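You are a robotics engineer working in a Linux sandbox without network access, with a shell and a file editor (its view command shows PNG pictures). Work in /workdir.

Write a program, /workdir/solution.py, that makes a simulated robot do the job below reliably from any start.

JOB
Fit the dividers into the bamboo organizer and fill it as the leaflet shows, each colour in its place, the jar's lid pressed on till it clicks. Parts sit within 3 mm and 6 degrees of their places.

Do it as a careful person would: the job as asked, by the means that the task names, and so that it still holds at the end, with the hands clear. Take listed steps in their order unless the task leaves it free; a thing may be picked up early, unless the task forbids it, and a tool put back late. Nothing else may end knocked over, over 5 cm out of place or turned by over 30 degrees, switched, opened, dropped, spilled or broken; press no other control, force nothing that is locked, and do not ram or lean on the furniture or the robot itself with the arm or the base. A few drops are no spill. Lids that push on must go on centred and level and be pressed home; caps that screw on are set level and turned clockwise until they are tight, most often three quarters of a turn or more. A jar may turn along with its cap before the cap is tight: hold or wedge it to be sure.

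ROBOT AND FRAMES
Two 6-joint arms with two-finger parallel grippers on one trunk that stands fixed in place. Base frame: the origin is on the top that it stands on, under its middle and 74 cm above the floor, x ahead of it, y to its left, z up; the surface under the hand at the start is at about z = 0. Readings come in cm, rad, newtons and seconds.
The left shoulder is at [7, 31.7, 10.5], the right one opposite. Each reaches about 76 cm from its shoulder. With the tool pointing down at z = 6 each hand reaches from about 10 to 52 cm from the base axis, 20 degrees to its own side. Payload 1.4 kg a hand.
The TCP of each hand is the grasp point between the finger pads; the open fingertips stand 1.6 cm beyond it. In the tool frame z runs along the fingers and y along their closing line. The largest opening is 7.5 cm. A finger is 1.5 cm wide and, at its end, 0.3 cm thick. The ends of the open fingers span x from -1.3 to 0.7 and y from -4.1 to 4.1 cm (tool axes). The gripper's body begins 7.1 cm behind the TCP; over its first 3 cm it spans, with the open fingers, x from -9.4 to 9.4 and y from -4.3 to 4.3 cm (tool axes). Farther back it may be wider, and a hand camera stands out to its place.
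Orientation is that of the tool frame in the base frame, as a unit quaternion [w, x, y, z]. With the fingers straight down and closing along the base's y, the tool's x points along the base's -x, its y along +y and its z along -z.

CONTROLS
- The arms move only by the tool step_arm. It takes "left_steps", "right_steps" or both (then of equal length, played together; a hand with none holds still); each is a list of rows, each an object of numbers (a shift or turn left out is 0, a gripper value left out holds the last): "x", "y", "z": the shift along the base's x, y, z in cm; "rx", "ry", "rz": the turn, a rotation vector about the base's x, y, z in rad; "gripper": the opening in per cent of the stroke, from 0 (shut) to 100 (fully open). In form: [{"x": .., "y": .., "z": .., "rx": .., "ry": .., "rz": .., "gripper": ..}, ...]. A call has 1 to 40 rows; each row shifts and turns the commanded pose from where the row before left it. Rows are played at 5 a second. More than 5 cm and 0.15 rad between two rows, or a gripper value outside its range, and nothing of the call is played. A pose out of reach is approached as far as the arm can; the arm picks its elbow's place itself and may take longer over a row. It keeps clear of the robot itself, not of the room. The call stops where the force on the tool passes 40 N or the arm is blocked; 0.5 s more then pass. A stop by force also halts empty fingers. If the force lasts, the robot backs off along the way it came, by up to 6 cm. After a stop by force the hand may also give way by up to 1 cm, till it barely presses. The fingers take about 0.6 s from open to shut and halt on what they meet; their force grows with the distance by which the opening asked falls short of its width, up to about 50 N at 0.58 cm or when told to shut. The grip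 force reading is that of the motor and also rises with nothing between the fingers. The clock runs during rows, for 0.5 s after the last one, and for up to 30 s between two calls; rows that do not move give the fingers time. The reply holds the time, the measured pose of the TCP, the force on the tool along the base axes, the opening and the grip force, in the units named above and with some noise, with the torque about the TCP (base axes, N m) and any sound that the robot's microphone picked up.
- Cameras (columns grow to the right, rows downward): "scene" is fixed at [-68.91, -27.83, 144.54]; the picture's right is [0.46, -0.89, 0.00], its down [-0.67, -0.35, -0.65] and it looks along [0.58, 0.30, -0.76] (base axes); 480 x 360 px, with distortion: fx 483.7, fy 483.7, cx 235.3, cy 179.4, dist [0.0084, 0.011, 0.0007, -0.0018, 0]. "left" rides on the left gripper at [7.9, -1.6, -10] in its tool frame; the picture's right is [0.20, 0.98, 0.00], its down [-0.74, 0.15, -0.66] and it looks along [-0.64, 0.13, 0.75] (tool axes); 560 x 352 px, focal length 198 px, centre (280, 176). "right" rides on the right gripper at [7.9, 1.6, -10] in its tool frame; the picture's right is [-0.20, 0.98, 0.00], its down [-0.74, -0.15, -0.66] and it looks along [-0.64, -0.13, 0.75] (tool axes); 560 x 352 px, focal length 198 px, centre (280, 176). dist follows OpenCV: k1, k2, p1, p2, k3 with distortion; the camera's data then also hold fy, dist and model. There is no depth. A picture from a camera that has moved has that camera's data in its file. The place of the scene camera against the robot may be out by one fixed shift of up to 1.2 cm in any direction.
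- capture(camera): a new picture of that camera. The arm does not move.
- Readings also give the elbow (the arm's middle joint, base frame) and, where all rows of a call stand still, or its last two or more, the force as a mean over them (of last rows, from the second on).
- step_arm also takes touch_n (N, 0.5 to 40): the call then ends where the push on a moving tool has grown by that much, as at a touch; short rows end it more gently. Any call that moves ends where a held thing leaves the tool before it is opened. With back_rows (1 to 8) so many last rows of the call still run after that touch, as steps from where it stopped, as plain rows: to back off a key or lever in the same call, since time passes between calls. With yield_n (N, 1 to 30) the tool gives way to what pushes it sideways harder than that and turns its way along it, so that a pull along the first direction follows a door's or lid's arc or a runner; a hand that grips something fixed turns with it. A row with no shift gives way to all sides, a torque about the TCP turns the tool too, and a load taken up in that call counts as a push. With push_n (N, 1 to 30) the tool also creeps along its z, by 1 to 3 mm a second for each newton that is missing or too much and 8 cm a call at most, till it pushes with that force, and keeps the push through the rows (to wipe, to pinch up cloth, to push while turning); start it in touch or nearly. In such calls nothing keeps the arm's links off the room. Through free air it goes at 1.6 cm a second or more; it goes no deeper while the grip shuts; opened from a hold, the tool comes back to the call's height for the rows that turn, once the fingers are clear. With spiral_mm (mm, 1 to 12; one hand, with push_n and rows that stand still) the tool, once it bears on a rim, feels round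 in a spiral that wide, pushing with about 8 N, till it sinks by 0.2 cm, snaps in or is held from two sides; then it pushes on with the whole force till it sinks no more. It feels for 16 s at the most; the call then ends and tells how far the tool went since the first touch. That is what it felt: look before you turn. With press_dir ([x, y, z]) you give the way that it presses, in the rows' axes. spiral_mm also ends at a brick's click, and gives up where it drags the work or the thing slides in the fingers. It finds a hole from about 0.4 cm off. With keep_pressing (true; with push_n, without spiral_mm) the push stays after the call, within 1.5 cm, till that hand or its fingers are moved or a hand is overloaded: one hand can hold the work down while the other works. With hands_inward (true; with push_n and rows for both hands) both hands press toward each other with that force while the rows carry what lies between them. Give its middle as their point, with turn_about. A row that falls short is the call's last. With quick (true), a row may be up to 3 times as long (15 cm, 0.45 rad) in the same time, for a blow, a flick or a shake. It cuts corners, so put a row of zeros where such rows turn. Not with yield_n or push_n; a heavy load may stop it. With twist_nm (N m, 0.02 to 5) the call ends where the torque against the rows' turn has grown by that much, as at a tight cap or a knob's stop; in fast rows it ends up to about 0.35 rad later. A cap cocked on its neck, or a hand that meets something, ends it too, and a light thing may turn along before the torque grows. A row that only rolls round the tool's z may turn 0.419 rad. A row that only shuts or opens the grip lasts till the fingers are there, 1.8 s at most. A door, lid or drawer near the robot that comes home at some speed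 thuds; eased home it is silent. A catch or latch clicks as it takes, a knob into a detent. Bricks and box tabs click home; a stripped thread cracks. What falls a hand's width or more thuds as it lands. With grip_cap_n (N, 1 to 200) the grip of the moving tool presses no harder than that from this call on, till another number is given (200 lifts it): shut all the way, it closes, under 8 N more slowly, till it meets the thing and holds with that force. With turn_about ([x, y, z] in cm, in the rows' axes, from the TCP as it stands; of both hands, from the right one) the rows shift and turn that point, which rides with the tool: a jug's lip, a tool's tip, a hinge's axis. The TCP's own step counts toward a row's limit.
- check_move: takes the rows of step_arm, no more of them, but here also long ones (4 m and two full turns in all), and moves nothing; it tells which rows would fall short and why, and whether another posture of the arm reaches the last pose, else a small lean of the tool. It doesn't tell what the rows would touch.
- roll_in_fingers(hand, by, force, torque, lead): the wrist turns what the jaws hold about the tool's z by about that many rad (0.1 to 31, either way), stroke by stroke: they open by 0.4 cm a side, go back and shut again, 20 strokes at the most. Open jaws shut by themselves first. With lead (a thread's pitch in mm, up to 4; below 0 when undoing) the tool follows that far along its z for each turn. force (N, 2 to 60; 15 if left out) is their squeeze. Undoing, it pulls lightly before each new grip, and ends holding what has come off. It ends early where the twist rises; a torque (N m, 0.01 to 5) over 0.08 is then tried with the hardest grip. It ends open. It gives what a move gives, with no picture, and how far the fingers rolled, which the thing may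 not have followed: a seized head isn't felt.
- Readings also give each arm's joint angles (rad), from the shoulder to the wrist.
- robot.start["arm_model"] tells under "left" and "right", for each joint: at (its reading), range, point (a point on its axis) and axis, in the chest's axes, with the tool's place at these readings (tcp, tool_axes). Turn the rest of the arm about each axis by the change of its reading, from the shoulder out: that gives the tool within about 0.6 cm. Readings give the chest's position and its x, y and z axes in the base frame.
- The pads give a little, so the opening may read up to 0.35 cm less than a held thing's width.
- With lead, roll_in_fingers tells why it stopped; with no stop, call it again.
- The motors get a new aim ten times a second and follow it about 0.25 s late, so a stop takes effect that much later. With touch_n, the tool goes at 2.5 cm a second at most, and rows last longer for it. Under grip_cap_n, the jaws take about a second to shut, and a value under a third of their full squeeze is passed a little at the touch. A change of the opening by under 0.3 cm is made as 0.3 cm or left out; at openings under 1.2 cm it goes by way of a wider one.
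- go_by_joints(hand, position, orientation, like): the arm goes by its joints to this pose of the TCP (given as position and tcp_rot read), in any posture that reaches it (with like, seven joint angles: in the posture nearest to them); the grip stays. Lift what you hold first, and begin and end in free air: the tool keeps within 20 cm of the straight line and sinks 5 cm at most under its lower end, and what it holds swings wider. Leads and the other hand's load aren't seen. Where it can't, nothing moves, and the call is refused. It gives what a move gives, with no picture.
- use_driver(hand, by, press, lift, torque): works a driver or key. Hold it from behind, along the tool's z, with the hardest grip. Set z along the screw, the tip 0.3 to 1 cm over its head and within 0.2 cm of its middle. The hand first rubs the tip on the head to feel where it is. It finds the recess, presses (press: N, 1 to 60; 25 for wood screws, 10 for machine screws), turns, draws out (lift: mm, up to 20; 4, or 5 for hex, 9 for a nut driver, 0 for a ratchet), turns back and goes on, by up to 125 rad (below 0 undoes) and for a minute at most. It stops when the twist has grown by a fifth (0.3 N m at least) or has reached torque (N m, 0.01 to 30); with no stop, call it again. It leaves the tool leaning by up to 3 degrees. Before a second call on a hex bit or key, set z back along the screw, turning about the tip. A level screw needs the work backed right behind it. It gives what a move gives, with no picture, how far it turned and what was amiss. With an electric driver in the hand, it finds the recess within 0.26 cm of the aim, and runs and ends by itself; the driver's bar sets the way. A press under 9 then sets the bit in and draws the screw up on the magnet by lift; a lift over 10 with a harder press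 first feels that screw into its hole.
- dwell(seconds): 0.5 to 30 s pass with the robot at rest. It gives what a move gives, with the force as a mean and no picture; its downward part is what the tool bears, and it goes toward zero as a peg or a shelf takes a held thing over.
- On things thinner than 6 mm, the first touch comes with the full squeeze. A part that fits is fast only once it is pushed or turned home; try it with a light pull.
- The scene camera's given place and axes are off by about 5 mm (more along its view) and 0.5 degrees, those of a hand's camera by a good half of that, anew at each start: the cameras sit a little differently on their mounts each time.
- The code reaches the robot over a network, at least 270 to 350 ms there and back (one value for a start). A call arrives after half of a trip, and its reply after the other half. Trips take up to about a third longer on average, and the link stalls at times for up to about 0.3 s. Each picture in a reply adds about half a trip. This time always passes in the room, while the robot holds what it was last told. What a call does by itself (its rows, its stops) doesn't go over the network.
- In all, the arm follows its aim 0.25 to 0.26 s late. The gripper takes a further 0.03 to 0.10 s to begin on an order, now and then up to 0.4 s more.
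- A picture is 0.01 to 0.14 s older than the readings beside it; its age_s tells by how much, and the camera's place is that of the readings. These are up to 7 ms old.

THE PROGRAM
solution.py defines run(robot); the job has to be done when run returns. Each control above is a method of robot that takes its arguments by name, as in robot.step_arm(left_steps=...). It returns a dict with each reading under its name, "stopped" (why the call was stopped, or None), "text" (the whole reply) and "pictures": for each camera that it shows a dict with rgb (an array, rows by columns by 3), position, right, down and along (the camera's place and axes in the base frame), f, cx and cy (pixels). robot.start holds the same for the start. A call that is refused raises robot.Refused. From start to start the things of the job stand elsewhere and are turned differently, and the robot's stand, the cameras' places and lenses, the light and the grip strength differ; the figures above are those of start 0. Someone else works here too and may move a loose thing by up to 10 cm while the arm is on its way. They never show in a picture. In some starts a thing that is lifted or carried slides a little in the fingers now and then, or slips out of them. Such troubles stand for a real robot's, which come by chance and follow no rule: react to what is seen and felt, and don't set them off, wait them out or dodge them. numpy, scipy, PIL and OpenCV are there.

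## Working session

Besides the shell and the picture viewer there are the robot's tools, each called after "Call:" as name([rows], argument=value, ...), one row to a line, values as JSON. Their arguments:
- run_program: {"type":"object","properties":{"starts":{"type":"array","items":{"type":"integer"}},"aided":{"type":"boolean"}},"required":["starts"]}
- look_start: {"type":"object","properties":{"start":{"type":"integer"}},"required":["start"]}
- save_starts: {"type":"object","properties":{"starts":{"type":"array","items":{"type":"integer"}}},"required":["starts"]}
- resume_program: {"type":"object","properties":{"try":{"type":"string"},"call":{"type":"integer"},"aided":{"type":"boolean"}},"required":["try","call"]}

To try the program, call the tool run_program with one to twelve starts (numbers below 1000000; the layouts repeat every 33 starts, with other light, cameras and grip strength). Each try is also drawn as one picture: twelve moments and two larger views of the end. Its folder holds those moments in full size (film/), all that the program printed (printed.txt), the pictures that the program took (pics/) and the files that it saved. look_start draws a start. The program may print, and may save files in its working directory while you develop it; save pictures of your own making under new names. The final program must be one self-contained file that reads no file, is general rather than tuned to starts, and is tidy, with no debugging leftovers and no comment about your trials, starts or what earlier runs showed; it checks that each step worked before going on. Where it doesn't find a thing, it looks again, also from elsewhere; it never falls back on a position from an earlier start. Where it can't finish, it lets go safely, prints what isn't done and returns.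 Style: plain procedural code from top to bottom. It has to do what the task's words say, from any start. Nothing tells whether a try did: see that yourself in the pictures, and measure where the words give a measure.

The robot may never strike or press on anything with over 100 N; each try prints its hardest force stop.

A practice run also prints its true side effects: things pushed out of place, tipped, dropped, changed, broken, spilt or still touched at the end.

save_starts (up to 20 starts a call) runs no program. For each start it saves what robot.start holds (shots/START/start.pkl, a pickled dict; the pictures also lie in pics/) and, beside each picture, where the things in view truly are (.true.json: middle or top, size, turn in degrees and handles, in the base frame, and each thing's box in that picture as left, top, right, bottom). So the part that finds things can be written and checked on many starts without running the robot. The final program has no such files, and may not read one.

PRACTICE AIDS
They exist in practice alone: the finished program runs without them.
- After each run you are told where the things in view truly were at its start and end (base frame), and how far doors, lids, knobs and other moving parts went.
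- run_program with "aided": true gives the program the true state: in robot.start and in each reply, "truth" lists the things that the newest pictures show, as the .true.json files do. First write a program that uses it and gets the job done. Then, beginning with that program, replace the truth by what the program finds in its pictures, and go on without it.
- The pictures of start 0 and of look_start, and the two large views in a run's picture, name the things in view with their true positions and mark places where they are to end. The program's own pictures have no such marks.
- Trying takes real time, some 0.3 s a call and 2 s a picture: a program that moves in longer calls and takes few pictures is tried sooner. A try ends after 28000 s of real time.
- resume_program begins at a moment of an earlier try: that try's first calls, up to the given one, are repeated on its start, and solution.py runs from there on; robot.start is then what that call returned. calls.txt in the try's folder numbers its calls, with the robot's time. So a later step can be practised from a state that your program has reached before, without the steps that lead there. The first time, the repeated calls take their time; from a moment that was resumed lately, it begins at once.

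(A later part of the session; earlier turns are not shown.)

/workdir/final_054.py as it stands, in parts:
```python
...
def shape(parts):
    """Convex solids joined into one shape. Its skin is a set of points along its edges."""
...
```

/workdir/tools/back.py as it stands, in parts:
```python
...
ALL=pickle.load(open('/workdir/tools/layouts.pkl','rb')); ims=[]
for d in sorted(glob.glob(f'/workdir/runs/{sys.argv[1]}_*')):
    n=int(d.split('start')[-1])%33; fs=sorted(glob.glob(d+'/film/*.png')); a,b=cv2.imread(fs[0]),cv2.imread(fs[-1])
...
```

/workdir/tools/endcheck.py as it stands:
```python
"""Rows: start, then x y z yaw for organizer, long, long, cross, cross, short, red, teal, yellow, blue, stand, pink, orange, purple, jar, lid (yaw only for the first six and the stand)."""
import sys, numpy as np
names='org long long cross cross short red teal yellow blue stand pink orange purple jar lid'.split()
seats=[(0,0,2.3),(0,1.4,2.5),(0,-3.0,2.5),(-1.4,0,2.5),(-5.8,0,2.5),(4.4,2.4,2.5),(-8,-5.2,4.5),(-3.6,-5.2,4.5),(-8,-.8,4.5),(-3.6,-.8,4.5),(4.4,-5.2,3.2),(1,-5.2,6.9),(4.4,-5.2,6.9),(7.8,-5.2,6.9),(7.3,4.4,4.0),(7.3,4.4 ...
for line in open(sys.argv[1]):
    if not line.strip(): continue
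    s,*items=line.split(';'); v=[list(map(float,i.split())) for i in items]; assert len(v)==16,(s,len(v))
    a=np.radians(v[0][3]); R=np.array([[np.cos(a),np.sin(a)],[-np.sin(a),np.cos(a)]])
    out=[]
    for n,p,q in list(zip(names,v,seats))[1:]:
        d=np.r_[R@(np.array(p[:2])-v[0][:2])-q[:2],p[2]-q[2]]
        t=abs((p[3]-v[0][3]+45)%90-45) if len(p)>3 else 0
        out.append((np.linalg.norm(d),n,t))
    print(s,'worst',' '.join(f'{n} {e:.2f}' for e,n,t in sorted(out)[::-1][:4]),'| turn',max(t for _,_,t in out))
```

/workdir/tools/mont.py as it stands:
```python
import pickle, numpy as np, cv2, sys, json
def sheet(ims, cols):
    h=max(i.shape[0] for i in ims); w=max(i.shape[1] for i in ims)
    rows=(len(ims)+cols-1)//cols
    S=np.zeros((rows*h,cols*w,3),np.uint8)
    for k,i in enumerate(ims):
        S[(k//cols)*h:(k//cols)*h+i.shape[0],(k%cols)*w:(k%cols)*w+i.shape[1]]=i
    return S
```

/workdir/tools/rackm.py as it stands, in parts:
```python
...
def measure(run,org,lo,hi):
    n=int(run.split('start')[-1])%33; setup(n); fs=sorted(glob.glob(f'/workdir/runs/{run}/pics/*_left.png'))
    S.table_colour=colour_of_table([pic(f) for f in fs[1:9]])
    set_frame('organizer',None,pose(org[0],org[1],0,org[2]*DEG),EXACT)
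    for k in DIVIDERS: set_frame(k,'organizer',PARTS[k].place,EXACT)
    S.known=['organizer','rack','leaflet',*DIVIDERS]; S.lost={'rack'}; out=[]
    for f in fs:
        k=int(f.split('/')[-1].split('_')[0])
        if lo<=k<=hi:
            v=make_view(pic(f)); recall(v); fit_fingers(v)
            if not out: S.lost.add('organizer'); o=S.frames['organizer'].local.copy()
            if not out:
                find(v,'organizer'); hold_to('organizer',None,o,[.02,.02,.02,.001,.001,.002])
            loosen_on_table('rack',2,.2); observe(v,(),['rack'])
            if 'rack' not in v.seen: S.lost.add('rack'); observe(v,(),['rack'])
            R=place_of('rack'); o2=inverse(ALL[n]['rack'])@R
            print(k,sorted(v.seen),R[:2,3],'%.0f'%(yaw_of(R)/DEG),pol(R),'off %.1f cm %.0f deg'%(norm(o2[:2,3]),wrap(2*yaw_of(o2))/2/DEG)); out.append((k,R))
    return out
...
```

Call:
run_program(starts=[149,150,151,152,153,154])

```text
start 149: the program ran to its end; ended at 1389 s after 876 calls; force stops 0; side effects: none; picture: runs/054_start149/film.png
truly, at the start (base frame, cm): bamboo organizer middle [40.0, 23.8, 2.3], turned -120.0 degrees; cross divider middle [60.6, 46.0, 2.5], turned -142.0 degrees; cross divider middle [58.5, 48.7, 2.5], turned -142.0 degrees; short divider middle [56.5, 51.4, 2.5], turned -142.0 degrees; red nail polish middle [20.3, 25.3, 4.0], turned -114.0 degrees; teal nail polish middle [13.5, 20.5, 4.0], turned -151.0 degrees; yellow nail polish middle [15.2, 10.1, 4.0], turned -161.0 degrees; blue nail polish middle [1.3, 8.9, 4.0], turned -123.0 degrees; lipstick stand middle [29.6, 5.1, 2.7], turned -120.0 degrees; pink lipstick middle [25.6, 13.3, 3.6], turned -142.0 degrees; orange lipstick middle [19.4, 13.2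, 3.6], turned -114.0 degrees; purple lipstick middle [23.4, 8.8, 3.6], turned -136.0 degrees; cotton swab jar middle [16.4, 0.4, 3.5], turned -132.0 degrees; jar lid middle [29.8, -9.3, 0.7], turned -152.0 degrees; cactus middle [29.3, -44.9, 8.1], turned -135.0 degrees
truly, at the end (base frame, cm): bamboo organizer middle [38.3, 23.7, 2.3], turned 156.0 degrees; long divider middle [37.8, 22.4, 2.5], turned 156.0 degrees; long divider middle [39.5, 26.4, 2.5], turned 156.0 degrees; cross divider middle [39.6, 23.0, 2.5], turned -114.0 degrees; cross divider middle [43.6, 21.3, 2.5], turned -113.0 degrees; short divider middle [33.3, 23.2, 2.5], turned -114.0 degrees; red nail polish middle [47.8, 25.3, 4.5], turned -112.0 degrees; teal nail polish middle [43.7, 27.1, 4.5], turned -149.0 degrees; yellow nail polish middle [46.0, 21.2, 4.5], turned -128.0 degrees; blue nail polish middle [42.0, 23.0, 4.5], turned -95.0 degrees; lipstick stand middle [36.3, 30.2, 3.2], turned 156.0 degrees; pink lipstick middle [39.4, 29.0, 6.9], turned -143.0 degrees; orange lipstick middle [36.3, 30.2, 6.9], turned -90.0 degrees; purple lipstick middle [33.2, 31.6, 6.9], turned -122.0 degrees; cotton swab jar middle [29.9, 22.5, 4.0], turned -127.0 degrees; jar lid middle [29.9, 22.5, 7.4], turned -155.0 degrees
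All parts are in place.

start 150: the program ran to its end; ended at 1249 s after 794 calls; force stops 0; side effects: none; picture: runs/054_start150/film.png
truly, at the start (base frame, cm): bamboo organizer middle [40.3, 21.0, 2.3], turned -134.0 degrees; long divider middle [56.2, 48.0, 2.5], turned -121.0 degrees; long divider middle [53.3, 49.8, 2.5], turned -121.0 degrees; cross divider middle [50.4, 51.5, 2.5], turned -121.0 degrees; cross divider middle [47.6, 53.3, 2.5], turned -121.0 degrees; short divider middle [44.7, 55.1, 2.5], turned -121.0 degrees; red nail polish middle [20.8, 23.7, 4.0], turned -159.0 degrees; teal nail polish middle [16.8, 14.5, 4.0], turned -135.0 degrees; yellow nail polish middle [7.8, 17.0, 4.0], turned -148.0 degrees; blue nail polish middle [9.5, 2.4, 4.0], turned -150.0 degrees; lipstick stand middle [34.9, 0.7, 2.7], turned -133.0 degrees; pink lipstick middle [33.8, 7.6, 3.6], turned -109.0 degrees; orange lipstick middle [22.5, 11.9, 3.6], turned -159.0 degrees; purple lipstick middle [22.7, 17.8, 3.6], turned -129.0 degrees; cotton swab jar middle [12.8, -4.4, 3.5], turned -159.0 degrees; jar lid middle [22.5, -5.9, 0.7], turned -141.0 degrees
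truly, at the end (base frame, cm): bamboo organizer middle [38.7, 22.2, 2.3], turned 160.0 degrees; long divider middle [38.3, 20.9, 2.5], turned 160.0 degrees; long divider middle [39.7, 25.0, 2.5], turned 160.0 degrees; cross divider middle [40.0, 21.7, 2.5], turned -109.0 degrees; cross divider middle [44.2, 20.3, 2.5], turned -109.0 degrees; short divider middle [33.8, 21.4, 2.5], turned -110.0 degrees; red nail polish middle [47.9, 24.5, 4.5], turned -164.0 degrees; teal nail polish middle [43.9, 26.1, 4.5], turned -138.0 degrees; yellow nail polish middle [46.5, 20.4, 4.5], turned -116.0 degrees; blue nail polish middle [42.4, 21.7, 4.5], turned 36.0 degrees; lipstick stand middle [36.3, 28.7, 3.2], turned 161.0 degrees; pink lipstick middle [39.4, 27.6, 6.9], turned -107.0 degrees; orange lipstick middle [36.2, 28.6, 6.9], turned -170.0 degrees; purple lipstick middle [33.1, 29.8, 6.9], turned -131.0 degrees; cotton swab jar middle [30.3, 20.6, 4.0], turned -158.0 degrees; jar lid middle [30.3, 20.6, 7.4], turned -130.0 degrees
All parts are in place.

start 151: the program ran to its end; ended at 1629 s after 1081 calls; force stops 0; side effects: none; picture: runs/054_start151/film.png
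truly, at the start (base frame, cm): bamboo organizer middle [50.2, 1.0, 2.3], turned -178.0 degrees; long divider middle [75.5, 4.2, 2.5], turned 151.0 degrees; long divider middle [77.1, 7.2, 2.5], turned 151.0 degrees; cross divider middle [78.8, 10.2, 2.5], turned 151.0 degrees; cross divider middle [80.4, 13.2, 2.5], turned 151.0 degrees; short divider middle [82.1, 16.2, 2.5], turned 151.0 degrees; red nail polish middle [40.9, 18.6, 4.0], turned 143.0 degrees; teal nail polish middle [27.6, 12.7, 4.0], turned -155.0 degrees; yellow nail polish middle [29.8, 20.1, 4.0], turned 172.0 degrees; blue nail polish middle [10.7, 10.6, 4.0], turned 180.0 degrees; lipstick stand middle [31.9, -2.6, 2.7], turned -179.0 degrees; pink lipstick middle [35.8, 12.3, 3.6], turned 167.0 degrees; orange lipstick middle [30.3, 3.2, 3.6], turned -159.0 degrees; purple lipstick middle [20.3, 14.0, 3.6], turned -156.0 degrees; cotton swab jar middle [17.5, 2.2, 3.5], turned 180.0 degrees; jar lid middle [26.4, -9.4, 0.7], turned 167.0 degrees
truly, at the end (base frame, cm): bamboo organizer middle [46.7, 1.3, 2.3], turned 109.0 degrees; long divider middle [45.4, 0.8, 2.5], turned 108.0 degrees; long divider middle [49.5, 2.2, 2.5], turned 109.0 degrees; cross divider middle [47.1, 0.0, 2.5], turned -161.0 degrees; cross divider middle [48.5, -4.2, 2.5], turned -161.0 degrees; short divider middle [43.0, 4.7, 2.5], turned -161.0 degrees; red nail polish middle [54.1, -4.6, 4.5], turned 170.0 degrees; teal nail polish middle [52.7, -0.4, 4.5], turned -178.0 degrees; yellow nail polish middle [50.0, -6.0, 4.5], turned 111.0 degrees; blue nail polish middle [48.6, -1.9, 4.5], turned -176.0 degrees; lipstick stand middle [50.3, 7.2, 3.2], turned 107.0 degrees; pink lipstick middle [51.3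, 3.9, 6.9], turned -167.0 degrees; orange lipstick middle [50.4, 7.2, 6.9], turned 168.0 degrees; purple lipstick middle [49.3, 10.3, 6.9], turned 174.0 degrees; cotton swab jar middle [40.3, 6.8, 4.0], turned -172.0 degrees; jar lid middle [40.3, 6.8, 7.4], turned 173.0 degrees
All parts are in place.

start 152: the program ran to its end; ended at 1633 s after 1080 calls; force stops 0; side effects: none; picture: runs/054_start152/film.png
truly, at the start (base frame, cm): bamboo organizer middle [43.5, 19.8, 2.3], turned -138.0 degrees; long divider middle [65.6, 40.1, 2.5], turned -127.0 degrees; long divider middle [62.9, 42.2, 2.5], turned -127.0 degrees; cross divider middle [60.2, 44.2, 2.5], turned -127.0 degrees; cross divider middle [57.5, 46.3, 2.5], turned -127.0 degrees; short divider middle [54.8, 48.4, 2.5], turned -127.0 degrees; red nail polish middle [22.9, 22.3, 4.0], turned -112.0 degrees; teal nail polish middle [11.9, 19.8, 4.0], turned -132.0 degrees; yellow nail polish middle [15.2, 24.9, 4.0], turned -107.0 degrees; blue nail polish middle [16.6, 14.8, 4.0], turned -160.0 degrees; lipstick stand middle [32.1, 3.7, 2.7], turned -151.0 degrees; pink lipstick middle [31.4, 11.7, 3.6], turned -161.0 degrees; orange lipstick middle [25.2, 8.7, 3.6], turned -126.0 degrees; purple lipstick middle [20.5, -0.7, 3.6], turned -117.0 degrees; cotton swab jar middle [15.2, -4.0, 3.5], turned -135.0 degrees; jar lid middle [23.2, -9.5, 0.7], turned -163.0 degrees
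truly, at the end (base frame, cm): bamboo organizer middle [39.8, 22.1, 2.3], turned 152.0 degrees; long divider middle [39.2, 20.8, 2.5], turned 151.0 degrees; long divider middle [41.3, 24.7, 2.5], turned 151.0 degrees; cross divider middle [41.0, 21.4, 2.5], turned -119.0 degrees; cross divider middle [44.9, 19.3, 2.5], turned -118.0 degrees; short divider middle [34.9, 22.0, 2.5], turned -118.0 degrees; red nail polish middle [49.3, 22.9, 4.5], turned -113.0 degrees; teal nail polish middle [45.4, 24.9, 4.5], turned -131.0 degrees; yellow nail polish middle [47.1, 19.0, 4.5], turned 107.0 degrees; blue nail polish middle [43.3, 21.1, 4.5], turned -158.0 degrees; lipstick stand middle [38.4, 28.8, 3.2], turned 152.0 degrees; pink lipstick middle [41.3, 27.1, 6.9], turned -154.0 degrees; orange lipstick middle [38.4, 28.7, 6.9], turned -121.0 degrees; purple lipstick middle [35.4, 30.4, 6.9], turned -43.0 degrees; cotton swab jar middle [31.4, 21.7, 4.0], turned -137.0 degrees; jar lid middle [31.4, 21.7, 7.4], turned -156.0 degrees
All parts are in place.

start 153: the program ran to its end; ended at 1401 s after 904 calls; force stops 0; side effects: none; picture: runs/054_start153/film.png
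truly, at the start (base frame, cm): bamboo organizer middle [38.7, 27.1, 2.3], turned -132.0 degrees; long divider middle [59.0, 42.9, 2.5], turned -157.0 degrees; long divider middle [57.6, 46.0, 2.5], turned -157.0 degrees; cross divider middle [56.3, 49.2, 2.5], turned -157.0 degrees; cross divider middle [55.0, 52.3, 2.5], turned -157.0 degrees; short divider middle [53.6, 55.4, 2.5], turned -157.0 degrees; red nail polish middle [23.0, 17.3, 4.0], turned -127.0 degrees; teal nail polish middle [14.9, 16.6, 4.0], turned -134.0 degrees; yellow nail polish middle [10.0, 12.0, 4.0], turned -137.0 degrees; blue nail polish middle [2.6, 11.5, 4.0], turned -111.0 degrees; lipstick stand middle [36.4, 0.0, 2.7], turned -96.0 degrees; pink lipstick middle [28.8, 14.3, 3.6], turned -116.0 degrees; orange lipstick middle [18.9, 12.4, 3.6], turned -141.0 degrees; purple lipstick middle [25.7, 8.5, 3.6], turned -124.0 degrees; cotton swab jar middle [13.8, -5.5, 3.5], turned -149.0 degrees; jar lid middle [30.3, -10.4, 0.7], turned -127.0 degrees
truly, at the end (base frame, cm): bamboo organizer middle [33.6, 34.6, 2.3], turned 172.0 degrees; long divider middle [33.4, 33.2, 2.5], turned 172.0 degrees; long divider middle [34.0, 37.6, 2.5], turned 173.0 degrees; cross divider middle [35.0, 34.4, 2.5], turned -98.0 degrees; cross divider middle [39.3, 33.8, 2.5], turned -98.0 degrees; short divider middle [28.9, 32.8, 2.5], turned -97.0 degrees; red nail polish middle [42.3, 38.7, 4.5], turned -116.0 degrees; teal nail polish middle [37.8, 39.3, 4.5], turned -131.0 degrees; yellow nail polish middle [41.5, 34.3, 4.5], turned -102.0 degrees; blue nail polish middle [37.3, 35.0, 4.5], turned -84.0 degrees; lipstick stand middle [30.0, 40.3, 3.2], turned -8.0 degrees; pink lipstick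 middle [33.5, 39.9, 6.9], turned -96.0 degrees; orange lipstick middle [30.1, 40.3, 6.9], turned -91.0 degrees; purple lipstick middle [26.6, 40.8, 6.9], turned -95.0 degrees; cotton swab jar middle [25.8, 31.2, 4.0], turned -115.0 degrees; jar lid middle [25.8, 31.2, 7.4], turned -108.0 degrees
All parts are in place.

start 154: the program ran to its end; ended at 1483 s after 910 calls; force stops 0; side effects: none; picture: runs/054_start154/film.png
truly, at the start (base frame, cm): bamboo organizer middle [51.3, 7.0, 2.3], turned 171.0 degrees; long divider middle [78.4, 3.9, 2.5], turned -166.0 degrees; long divider middle [77.6, 7.2, 2.5], turned -166.0 degrees; cross divider middle [76.8, 10.5, 2.5], turned -166.0 degrees; cross divider middle [76.0, 13.8, 2.5], turned -166.0 degrees; short divider middle [75.2, 17.1, 2.5], turned -166.0 degrees; red nail polish middle [38.0, 22.7, 4.0], turned -173.0 degrees; teal nail polish middle [29.6, 19.4, 4.0], turned -163.0 degrees; yellow nail polish middle [19.4, 19.1, 4.0], turned -156.0 degrees; blue nail polish middle [12.3, 17.1, 4.0], turned 169.0 degrees; lipstick stand middle [31.0, -2.4, 2.7], turned -160.0 degrees; pink lipstick middle [47.2, -7.8, 3.6], turned -144.0 degrees; orange lipstick middle [27.9, 12.9, 3.6], turned -167.0 degrees; purple lipstick middle [19.0, 10.4, 3.6], turned -145.0 degrees; cotton swab jar middle [14.5, 3.3, 3.5], turned 177.0 degrees; jar lid middle [17.1, -14.4, 0.7], turned 178.0 degrees
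truly, at the end (base frame, cm): bamboo organizer middle [48.3, 25.6, 2.3], turned 131.0 degrees; long divider middle [47.2, 24.7, 2.5], turned 131.0 degrees; long divider middle [50.5, 27.6, 2.5], turned 131.0 degrees; cross divider middle [49.2, 24.5, 2.5], turned -139.0 degrees; cross divider middle [52.1, 21.2, 2.5], turned -139.0 degrees; short divider middle [43.6, 27.4, 2.5], turned -139.0 degrees; red nail polish middle [57.3, 23.0, 4.5], turned 170.0 degrees; teal nail polish middle [54.5, 26.4, 4.5], turned -137.0 degrees; yellow nail polish middle [54.2, 20.1, 4.5], turned -151.0 degrees; blue nail polish middle [51.3, 23.4, 4.5], turned 177.0 degrees; lipstick stand middle [49.2, 32.4, 3.2], turned 132.0 degrees; pink lipstick middle [51.5, 29.9, 6.9], turned -138.0 degrees; orange lipstick middle [49.3, 32.3, 6.9], turned 180.0 degrees; purple lipstick middle [47.0, 34.9, 6.9], turned -120.0 degrees; cotton swab jar middle [40.2, 28.1, 4.0], turned -165.0 degrees; jar lid middle [40.2, 28.1, 7.4], turned -149.0 degrees
All parts are in place.
```

```bash
cd /workdir; export OMP_NUM_THREADS=1 OPENBLAS_NUM_THREADS=1; cat >> runs/ends.txt <<'E'
149;38.3 23.7 2.3 156;37.8 22.4 2.5 156;39.5 26.4 2.5 156;39.6 23.0 2.5 -114;43.6 21.3 2.5 -113;33.3 23.2 2.5 -114;47.8 25.3 4.5;43.7 27.1 4.5;46.0 21.2 4.5;42.0 23.0 4.5;36.3 30.2 3.2 156;39.4 29.0 6.9;36.3 30.2 6.9;33.2 31.6 6.9;29.9 22.5 4.0;29.9 22.5 7.4
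150;38.7 22.2 2.3 160;38.3 20.9 2.5 160;39.7 25.0 2.5 160;40.0 21.7 2.5 -109;44.2 20.3 2.5 -109;33.8 21.4 2.5 -110;47.9 24.5 4.5;43.9 26.1 4.5;46.5 20.4 4.5;42.4 21.7 4.5;36.3 28.7 3.2 161;39.4 27.6 6.9;36.2 28.6 6.9;33.1 29.8 6.9;30.3 20.6 4.0;30.3 20.6 7.4
151;46.7 1.3 2.3 109;45.4 0.8 2.5 108;49.5 2.2 2.5 109;47.1 0.0 2.5 -161;48.5 -4.2 2.5 -161;43.0 4.7 2.5 -161;54.1 -4.6 4.5;52.7 -0.4 4.5;50.0 -6.0 4.5;48.6 -1.9 4.5;50.3 7.2 3.2 107;51.3 3.9 6.9;50.4 7.2 6.9;49.3 10.3 6.9;40.3 6.8 4.0;40.3 6.8 7.4
152;39.8 22.1 2.3 152;39.2 20.8 2.5 151;41.3 24.7 2.5 151;41.0 21.4 2.5 -119;44.9 19.3 2.5 -118;34.9 22.0 2.5 -118;49.3 22.9 4.5;45.4 24.9 4.5;47.1 19.0 4.5;43.3 21.1 4.5;38.4 28.8 3.2 152;41.3 27.1 6.9;38.4 28.7 6.9;35.4 30.4 6.9;31.4 21.7 4.0;31.4 21.7 7.4
153;33.6 34.6 2.3 172;33.4 33.2 2.5 172;34.0 37.6 2.5 173;35.0 34.4 2.5 -98;39.3 33.8 2.5 -98;28.9 32.8 2.5 -97;42.3 38.7 4.5;37.8 39.3 4.5;41.5 34.3 4.5;37.3 35.0 4.5;30.0 40.3 3.2 -8;33.5 39.9 6.9;30.1 40.3 6.9;26.6 40.8 6.9;25.8 31.2 4.0;25.8 31.2 7.4
154;48.3 25.6 2.3 131;47.2 24.7 2.5 131;50.5 27.6 2.5 131;49.2 24.5 2.5 -139;52.1 21.2 2.5 -139;43.6 27.4 2.5 -139;57.3 23.0 4.5;54.5 26.4 4.5;54.2 20.1 4.5;51.3 23.4 4.5;49.2 32.4 3.2 132;51.5 29.9 6.9;49.3 32.3 6.9;47.0 34.9 6.9;40.2 28.1 4.0;40.2 28.1 7.4
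E
python3 tools/endcheck.py runs/ends.txt | tail -6; cd tools; python3 back.py 054
```

```text
149 worst pink 0.18 lid 0.16 jar 0.16 cross 0.13 | turn 1.0
150 worst teal 0.25 pink 0.22 yellow 0.18 red 0.18 | turn 1.0
151 worst purple 0.23 orange 0.22 lid 0.14 jar 0.14 | turn 2.0
152 worst yellow 0.15 lid 0.13 jar 0.13 short 0.12 | turn 1.0
153 worst pink 0.17 orange 0.15 yellow 0.14 blue 0.11 | turn 1.0
154 worst red 0.17 stand 0.15 pink 0.15 teal 0.14 | turn 1.0
```

View /workdir/v/a.png

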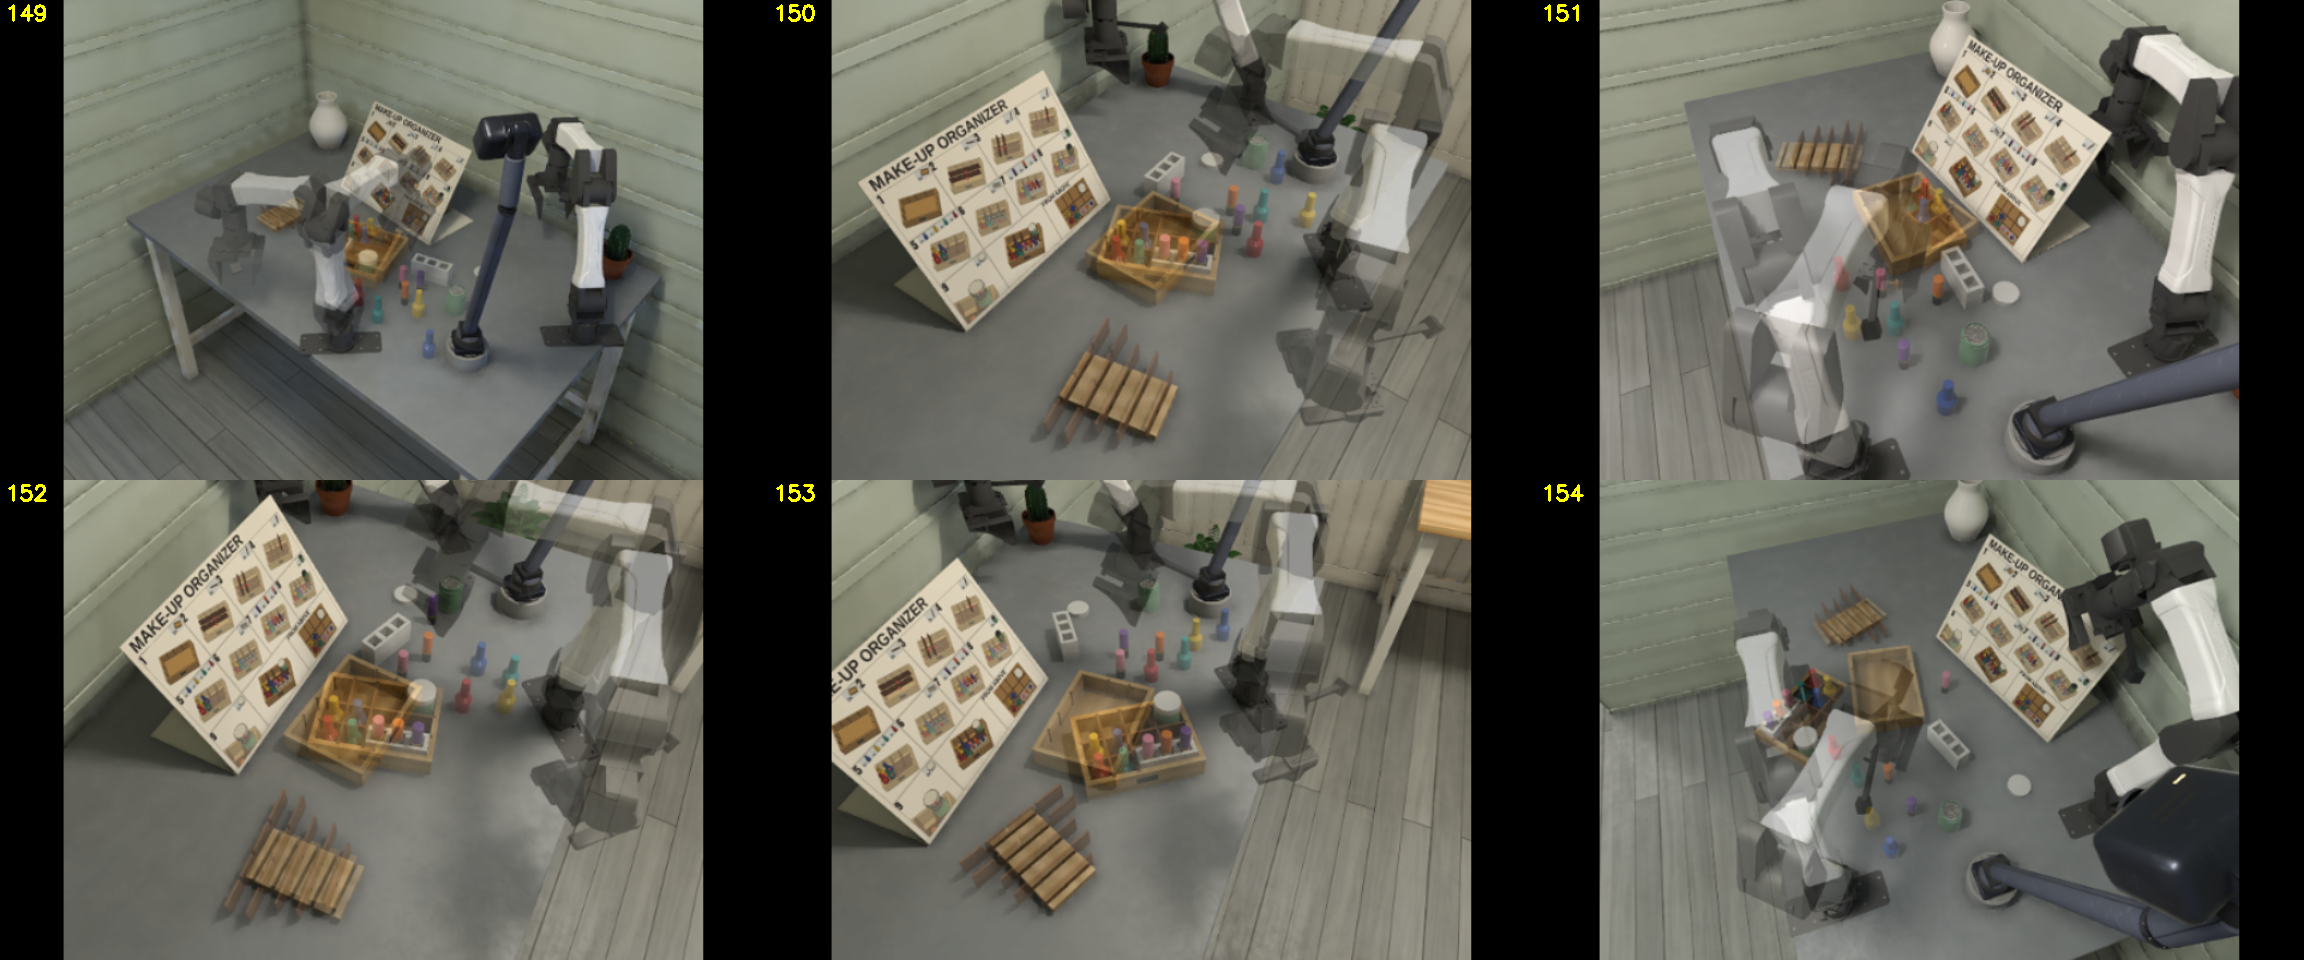

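Call:
run_program(starts=[155,156,157,158,159,160])

```text
start 155: the program ran to its end; ended at 1267 s after 853 calls; force stops 0; side effects: none; picture: runs/055_start155/film.png
truly, at the start (base frame, cm): bamboo organizer middle [37.8, 25.4, 2.3], turned -150.0 degrees; long divider middle [56.8, 40.5, 2.5], turned -158.0 degrees; long divider middle [55.5, 43.7, 2.5], turned -158.0 degrees; cross divider middle [54.2, 46.8, 2.5], turned -158.0 degrees; cross divider middle [52.9, 49.9, 2.5], turned -158.0 degrees; short divider middle [51.6, 53.1, 2.5], turned -158.0 degrees; red nail polish middle [17.4, 21.9, 4.0], turned -112.0 degrees; teal nail polish middle [23.0, 16.1, 4.0], turned -160.0 degrees; yellow nail polish middle [12.1, 24.5, 4.0], turned -130.0 degrees; blue nail polish middle [10.2, 4.0, 4.0], turned -135.0 degrees; lipstick stand middle [30.6, 3.2, 2.7], turned -104.0 degrees; pink lipstick middle [44.4, 11.2, 3.6], turned -118.0 degrees; orange lipstick middle [21.1, 10.0, 3.6], turned -155.0 degrees; purple lipstick middle [13.8, 8.3, 3.6], turned -146.0 degrees; cotton swab jar middle [14.6, -4.3, 3.5], turned -146.0 degrees; jar lid middle [27.6, -12.0, 0.7], turned -149.0 degrees
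truly, at the end (base frame, cm): bamboo organizer middle [36.6, 25.6, 2.3], turned 160.0 degrees; long divider middle [36.1, 24.3, 2.5], turned 160.0 degrees; long divider middle [37.6, 28.4, 2.5], turned 160.0 degrees; cross divider middle [37.9, 25.1, 2.5], turned -110.0 degrees; cross divider middle [42.0, 23.6, 2.5], turned -110.0 degrees; short divider middle [31.6, 24.9, 2.5], turned -110.0 degrees; red nail polish middle [45.8, 27.8, 4.5], turned -89.0 degrees; teal nail polish middle [41.7, 29.2, 4.5], turned -159.0 degrees; yellow nail polish middle [44.5, 23.5, 4.5], turned -38.0 degrees; blue nail polish middle [40.3, 25.1, 4.5], turned -84.0 degrees; lipstick stand middle [34.3, 32.0, 3.2], turned -20.0 degrees; pink lipstick middle [37.5, 30.9, 6.9], turned -111.0 degrees; orange lipstick middle [34.3, 32.0, 6.9], turned -134.0 degrees; purple lipstick middle [31.1, 33.2, 6.9], turned -61.0 degrees; cotton swab jar middle [28.1, 24.1, 4.0], turned -136.0 degrees; jar lid middle [28.1, 24.1, 7.4], turned -140.0 degrees
All parts are in place.

start 156: the program ran to its end; ended at 1343 s after 868 calls; force stops 0; side effects: none; picture: runs/055_start156/film.png
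truly, at the start (base frame, cm): bamboo organizer middle [41.0, 22.3, 2.3], turned -117.0 degrees; long divider middle [63.1, 36.5, 2.5], turned -135.0 degrees; long divider middle [60.8, 38.9, 2.5], turned -135.0 degrees; cross divider middle [58.4, 41.4, 2.5], turned -135.0 degrees; cross divider middle [56.0, 43.8, 2.5], turned -135.0 degrees; short divider middle [53.6, 46.2, 2.5], turned -135.0 degrees; red nail polish middle [22.1, 31.5, 4.0], turned -95.0 degrees; teal nail polish middle [16.2, 22.4, 4.0], turned -159.0 degrees; yellow nail polish middle [19.1, 15.0, 4.0], turned -156.0 degrees; blue nail polish middle [10.3, 6.1, 4.0], turned -119.0 degrees; lipstick stand middle [29.0, 4.0, 2.7], turned -145.0 degrees; pink lipstick middle [28.1, 11.6, 3.6], turned -128.0 degrees; orange lipstick middle [23.0, 10.4, 3.6], turned -157.0 degrees; purple lipstick middle [12.4, 12.5, 3.6], turned -110.0 degrees; cotton swab jar middle [16.3, -0.2, 3.5], turned -115.0 degrees; jar lid middle [31.3, -8.7, 0.7], turned -106.0 degrees
truly, at the end (base frame, cm): bamboo organizer middle [39.5, 22.1, 2.3], turned 153.0 degrees; long divider middle [39.0, 20.8, 2.5], turned 153.0 degrees; long divider middle [40.9, 24.8, 2.5], turned 154.0 degrees; cross divider middle [40.8, 21.5, 2.5], turned -117.0 degrees; cross divider middle [44.8, 19.5, 2.5], turned -116.0 degrees; short divider middle [34.5, 21.9, 2.5], turned -116.0 degrees; red nail polish middle [49.1, 23.0, 4.5], turned -123.0 degrees; teal nail polish middle [45.2, 25.2, 4.5], turned -177.0 degrees; yellow nail polish middle [47.1, 19.2, 4.5], turned -158.0 degrees; blue nail polish middle [43.1, 21.2, 4.5], turned -89.0 degrees; lipstick stand middle [38.0, 28.7, 3.2], turned 153.0 degrees; pink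 lipstick middle [41.1, 27.2, 6.9], turned -91.0 degrees; orange lipstick middle [38.1, 28.7, 6.9], turned -150.0 degrees; purple lipstick middle [35.0, 30.2, 6.9], turned -86.0 degrees; cotton swab jar middle [31.1, 21.5, 4.0], turned -104.0 degrees; jar lid middle [31.1, 21.5, 7.4], turned -101.0 degrees
All parts are in place.

start 157: the program ran to its end; ended at 1278 s after 814 calls; force stops 0; side effects: none; picture: runs/055_start157/film.png
truly, at the start (base frame, cm): bamboo organizer middle [41.1, 22.2, 2.3], turned -152.0 degrees; long divider middle [57.4, 47.3, 2.5], turned -128.0 degrees; long divider middle [54.7, 49.4, 2.5], turned -128.0 degrees; cross divider middle [52.0, 51.5, 2.5], turned -128.0 degrees; cross divider middle [49.4, 53.6, 2.5], turned -128.0 degrees; short divider middle [46.7, 55.7, 2.5], turned -128.0 degrees; red nail polish middle [22.8, 32.3, 4.0], turned -102.0 degrees; teal nail polish middle [15.0, 25.5, 4.0], turned -128.0 degrees; yellow nail polish middle [18.3, 20.1, 4.0], turned -142.0 degrees; blue nail polish middle [14.7, 9.0, 4.0], turned -149.0 degrees; lipstick stand middle [30.3, 2.4, 2.7], turned -127.0 degrees; pink lipstick middle [26.3, 12.8, 3.6], turned -135.0 degrees; orange lipstick middle [22.5, 10.1, 3.6], turned -135.0 degrees; purple lipstick middle [22.3, 4.8, 3.6], turned -134.0 degrees; cotton swab jar middle [14.7, -0.4, 3.5], turned -121.0 degrees; jar lid middle [27.9, -10.5, 0.7], turned -157.0 degrees
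truly, at the end (base frame, cm): bamboo organizer middle [38.9, 22.7, 2.3], turned 152.0 degrees; long divider middle [38.2, 21.4, 2.5], turned 152.0 degrees; long divider middle [40.3, 25.3, 2.5], turned 152.0 degrees; cross divider middle [40.2, 22.0, 2.5], turned -118.0 degrees; cross divider middle [44.1, 19.9, 2.5], turned -118.0 degrees; short divider middle [33.9, 22.6, 2.5], turned -118.0 degrees; red nail polish middle [48.4, 23.4, 4.5], turned -120.0 degrees; teal nail polish middle [44.6, 25.7, 4.5], turned -58.0 degrees; yellow nail polish middle [46.3, 19.6, 4.5], turned -146.0 degrees; blue nail polish middle [42.5, 21.6, 4.5], turned -120.0 degrees; lipstick stand middle [37.6, 29.4, 3.2], turned 152.0 degrees; pink lipstick middle [40.5, 27.7, 6.9], turned -142.0 degrees; orange lipstick middle [37.6, 29.3, 6.9], turned -117.0 degrees; purple lipstick middle [34.6, 31.0, 6.9], turned -129.0 degrees; jar lid middle [30.3, 22.3, 7.4], turned -156.0 degrees; cactus middle [29.3, -44.9, 8.1], turned -135.0 degrees
All parts are in place.

start 158: the program ran to its end; ended at 1182 s after 777 calls; force stops 0; side effects: none; picture: runs/055_start158/film.png
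truly, at the start (base frame, cm): bamboo organizer middle [38.7, 27.1, 2.3], turned -136.0 degrees; long divider middle [63.1, 41.3, 2.5], turned -135.0 degrees; long divider middle [60.6, 43.6, 2.5], turned -135.0 degrees; cross divider middle [58.2, 46.0, 2.5], turned -135.0 degrees; cross divider middle [55.8, 48.4, 2.5], turned -135.0 degrees; short divider middle [53.4, 50.8, 2.5], turned -135.0 degrees; red nail polish middle [22.9, 31.4, 4.0], turned -110.0 degrees; yellow nail polish middle [7.5, 15.6, 4.0], turned -126.0 degrees; blue nail polish middle [11.5, 8.3, 4.0], turned -172.0 degrees; lipstick stand middle [29.9, 4.0, 2.7], turned -149.0 degrees; pink lipstick middle [21.3, 19.1, 3.6], turned -146.0 degrees; orange lipstick middle [26.2, 16.7, 3.6], turned -165.0 degrees; purple lipstick middle [22.0, 9.4, 3.6], turned -117.0 degrees; cotton swab jar middle [18.4, -0.7, 3.5], turned -138.0 degrees; jar lid middle [32.9, -3.9, 0.7], turned -122.0 degrees; cactus middle [29.3, -44.9, 8.1], turned -135.0 degrees
truly, at the end (base frame, cm): bamboo organizer middle [39.1, 27.1, 2.3], turned 163.0 degrees; long divider middle [38.7, 25.8, 2.5], turned 163.0 degrees; long divider middle [40.0, 30.0, 2.5], turned 163.0 degrees; cross divider middle [40.5, 26.7, 2.5], turned -107.0 degrees; cross divider middle [44.7, 25.4, 2.5], turned -107.0 degrees; short divider middle [34.2, 26.2, 2.5], turned -107.0 degrees; red nail polish middle [48.3, 29.8, 4.5], turned -120.0 degrees; teal nail polish middle [44.1, 31.2, 4.5], turned -149.0 degrees; yellow nail polish middle [47.1, 25.6, 4.5], turned -99.0 degrees; blue nail polish middle [42.8, 26.8, 4.5], turned -130.0 degrees; lipstick stand middle [36.5, 33.4, 3.2], turned 163.0 degrees; pink lipstick middle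 [39.6, 32.4, 6.9], turned -140.0 degrees; orange lipstick middle [36.4, 33.4, 6.9], turned -108.0 degrees; purple lipstick middle [33.2, 34.4, 6.9], turned -121.0 degrees; cotton swab jar middle [30.8, 25.0, 4.0], turned -136.0 degrees; jar lid middle [30.8, 25.0, 7.4], turned -120.0 degrees
All parts are in place.

start 159: the program ran to its end; ended at 1285 s after 845 calls; force stops 0; side effects: none; picture: runs/055_start159/film.png
truly, at the start (base frame, cm): bamboo organizer middle [41.8, 24.1, 2.3], turned -141.0 degrees; long divider middle [66.6, 43.6, 2.5], turned -112.0 degrees; long divider middle [63.4, 44.8, 2.5], turned -112.0 degrees; cross divider middle [60.3, 46.1, 2.5], turned -112.0 degrees; cross divider middle [57.1, 47.4, 2.5], turned -112.0 degrees; short divider middle [54.0, 48.6, 2.5], turned -112.0 degrees; red nail polish middle [22.7, 33.1, 4.0], turned -167.0 degrees; teal nail polish middle [16.1, 24.3, 4.0], turned -113.0 degrees; yellow nail polish middle [16.8, -1.5, 4.0], turned -125.0 degrees; blue nail polish middle [7.1, 16.7, 4.0], turned -118.0 degrees; lipstick stand middle [30.4, 7.1, 2.7], turned -126.0 degrees; pink lipstick middle [24.8, 19.4, 3.6], turned -111.0 degrees; orange lipstick middle [22.7, 9.1, 3.6], turned -145.0 degrees; purple lipstick middle [11.3, 11.9, 3.6], turned -111.0 degrees; cotton swab jar middle [32.1, -2.9, 3.5], turned -129.0 degrees; jar lid middle [25.0, -8.5, 0.7], turned -108.0 degrees
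truly, at the end (base frame, cm): bamboo organizer middle [40.4, 23.7, 2.3], turned 158.0 degrees; long divider middle [39.9, 22.4, 2.5], turned 158.0 degrees; long divider middle [41.6, 26.5, 2.5], turned 158.0 degrees; cross divider middle [41.8, 23.2, 2.5], turned -112.0 degrees; cross divider middle [45.8, 21.5, 2.5], turned -112.0 degrees; short divider middle [35.5, 23.1, 2.5], turned -112.0 degrees; red nail polish middle [49.8, 25.4, 4.5], turned 168.0 degrees; teal nail polish middle [45.8, 27.3, 4.5], turned 112.0 degrees; yellow nail polish middle [48.1, 21.4, 4.5], turned -73.0 degrees; blue nail polish middle [44.0, 23.1, 4.5], turned -103.0 degrees; lipstick stand middle [38.2, 30.2, 3.2], turned 157.0 degrees; pink lipstick middle [41.3, 28.9, 6.9], turned -113.0 degrees; orange lipstick middle [38.3, 30.2, 6.9], turned -108.0 degrees; purple lipstick middle [35.1, 31.5, 6.9], turned -86.0 degrees; cotton swab jar middle [32.0, 22.6, 4.0], turned -129.0 degrees; jar lid middle [32.0, 22.6, 7.4], turned -99.0 degrees
All parts are in place.

start 160: the program ran to its end; ended at 1362 s after 891 calls; force stops 0; side effects: none; picture: runs/055_start160/film.png
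truly, at the start (base frame, cm): bamboo organizer middle [38.5, 22.8, 2.3], turned -135.0 degrees; long divider middle [63.9, 32.9, 2.5], turned -139.0 degrees; long divider middle [61.7, 35.4, 2.5], turned -139.0 degrees; cross divider middle [59.4, 38.0, 2.5], turned -139.0 degrees; cross divider middle [57.2, 40.6, 2.5], turned -139.0 degrees; short divider middle [55.0, 43.1, 2.5], turned -139.0 degrees; red nail polish middle [19.1, 23.6, 4.0], turned -160.0 degrees; teal nail polish middle [11.7, 21.9, 4.0], turned -127.0 degrees; yellow nail polish middle [14.5, 15.3, 4.0], turned -145.0 degrees; blue nail polish middle [9.8, 8.1, 4.0], turned -171.0 degrees; lipstick stand middle [32.9, 2.0, 2.7], turned -149.0 degrees; pink lipstick middle [26.5, 14.9, 3.6], turned -100.0 degrees; orange lipstick middle [23.4, 10.3, 3.6], turned -141.0 degrees; purple lipstick middle [21.9, 5.5, 3.6], turned -101.0 degrees; cotton swab jar middle [13.7, -3.3, 3.5], turned -149.0 degrees; jar lid middle [25.8, -8.1, 0.7], turned -106.0 degrees
truly, at the end (base frame, cm): bamboo organizer middle [40.3, 22.5, 2.3], turned 153.0 degrees; long divider middle [39.7, 21.2, 2.5], turned 153.0 degrees; long divider middle [41.7, 25.1, 2.5], turned 153.0 degrees; cross divider middle [41.6, 21.9, 2.5], turned -117.0 degrees; cross divider middle [45.5, 19.9, 2.5], turned -117.0 degrees; short divider middle [35.3, 22.2, 2.5], turned -117.0 degrees; red nail polish middle [49.8, 23.5, 4.5], turned -159.0 degrees; teal nail polish middle [46.0, 25.5, 4.5], turned 130.0 degrees; yellow nail polish middle [47.9, 19.6, 4.5], turned -150.0 degrees; blue nail polish middle [43.9, 21.6, 4.5], turned -130.0 degrees; lipstick stand middle [38.6, 29.2, 3.2], turned 153.0 degrees; pink lipstick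 middle [41.6, 27.7, 6.9], turned -92.0 degrees; orange lipstick middle [38.7, 29.2, 6.9], turned -159.0 degrees; purple lipstick middle [35.6, 30.7, 6.9], turned -88.0 degrees; cotton swab jar middle [31.9, 21.9, 4.0], turned -126.0 degrees; jar lid middle [31.9, 21.9, 7.4], turned -100.0 degrees
All parts are in place.
```

```bash
cd /workdir; export OMP_NUM_THREADS=1 OPENBLAS_NUM_THREADS=1; cat >> runs/ends.txt <<'E'
155;36.6 25.6 2.3 160;36.1 24.3 2.5 160;37.6 28.4 2.5 160;37.9 25.1 2.5 -110;42.0 23.6 2.5 -110;31.6 24.9 2.5 -110;45.8 27.8 4.5;41.7 29.2 4.5;44.5 23.5 4.5;40.3 25.1 4.5;34.3 32.0 3.2 -20;37.5 30.9 6.9;34.3 32.0 6.9;31.1 33.2 6.9;28.1 24.1 4.0;28.1 24.1 7.4
156;39.5 22.1 2.3 153;39.0 20.8 2.5 153;40.9 24.8 2.5 154;40.8 21.5 2.5 -117;44.8 19.5 2.5 -116;34.5 21.9 2.5 -116;49.1 23.0 4.5;45.2 25.2 4.5;47.1 19.2 4.5;43.1 21.2 4.5;38.0 28.7 3.2 153;41.1 27.2 6.9;38.1 28.7 6.9;35.0 30.2 6.9;31.1 21.5 4.0;31.1 21.5 7.4
157(jar-from-lid);38.9 22.7 2.3 152;38.2 21.4 2.5 152;40.3 25.3 2.5 152;40.2 22.0 2.5 -118;44.1 19.9 2.5 -118;33.9 22.6 2.5 -118;48.4 23.4 4.5;44.6 25.7 4.5;46.3 19.6 4.5;42.5 21.6 4.5;37.6 29.4 3.2 152;40.5 27.7 6.9;37.6 29.3 6.9;34.6 31.0 6.9;30.3 22.3 4.0;30.3 22.3 7.4
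158;39.1 27.1 2.3 163;38.7 25.8 2.5 163;40.0 30.0 2.5 163;40.5 26.7 2.5 -107;44.7 25.4 2.5 -107;34.2 26.2 2.5 -107;48.3 29.8 4.5;44.1 31.2 4.5;47.1 25.6 4.5;42.8 26.8 4.5;36.5 33.4 3.2 163;39.6 32.4 6.9;36.4 33.4 6.9;33.2 34.4 6.9;30.8 25.0 4.0;30.8 25.0 7.4
159;40.4 23.7 2.3 158;39.9 22.4 2.5 158;41.6 26.5 2.5 158;41.8 23.2 2.5 -112;45.8 21.5 2.5 -112;35.5 23.1 2.5 -112;49.8 25.4 4.5;45.8 27.3 4.5;48.1 21.4 4.5;44.0 23.1 4.5;38.2 30.2 3.2 157;41.3 28.9 6.9;38.3 30.2 6.9;35.1 31.5 6.9;32.0 22.6 4.0;32.0 22.6 7.4
160;40.3 22.5 2.3 153;39.7 21.2 2.5 153;41.7 25.1 2.5 153;41.6 21.9 2.5 -117;45.5 19.9 2.5 -117;35.3 22.2 2.5 -117;49.8 23.5 4.5;46.0 25.5 4.5;47.9 19.6 4.5;43.9 21.6 4.5;38.6 29.2 3.2 153;41.6 27.7 6.9;38.7 29.2 6.9;35.6 30.7 6.9;31.9 21.9 4.0;31.9 21.9 7.4
E
python3 tools/endcheck.py runs/ends.txt | tail -6; cd tools; python3 back.py 055; cp ../v/a.png ../v/o.png; cut -d' ' -f4- ../runs/05[45]_*/calls.txt | sort | uniq -c
cat > strip.py <<'E'
from mont import *
import glob
rows=[]
for d in sorted(glob.glob(f'/workdir/runs/{sys.argv[1]}_*')):
    fs=sorted(glob.glob(d+'/pics/*_left.png'),key=lambda f:int(f.split('/')[-1].split('_')[0]))
    ims=[]
    for i,f in enumerate(fs):
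        im=cv2.resize(cv2.imread(f)[60:200,230:330],(34,48),interpolation=cv2.INTER_AREA)
        if i%10==0: cv2.putText(im,f.split('/')[-1].split('_')[0],(0,46),0,.36,(0,255,255),1)
        ims.append(im)
    s=sheet(ims,60); bar=np.zeros((16,s.shape[1],3),np.uint8); cv2.putText(bar,d[-3:],(0,13),0,.5,(0,255,0),1); rows+= [bar,s]
cv2.imwrite('/workdir/v/a.png',np.vstack(rows))
E
python3 strip.py 054
```

```text
155 worst lid 0.19 jar 0.19 yellow 0.16 red 0.11 | turn 0.0
156 worst teal 0.17 orange 0.16 red 0.15 long 0.15 | turn 1.0
157(jar-from-lid) worst orange 0.15 purple 0.15 stand 0.15 red 0.14 | turn 0.0
158 worst teal 0.18 yellow 0.14 short 0.11 stand 0.10 | turn 0.0
159 worst lid 0.25 jar 0.25 teal 0.17 red 0.13 | turn 1.0
160 worst pink 0.20 short 0.16 stand 0.16 teal 0.13 | turn 0.0
   2797 capture
   1403 check_move
   6493 step_arm
```

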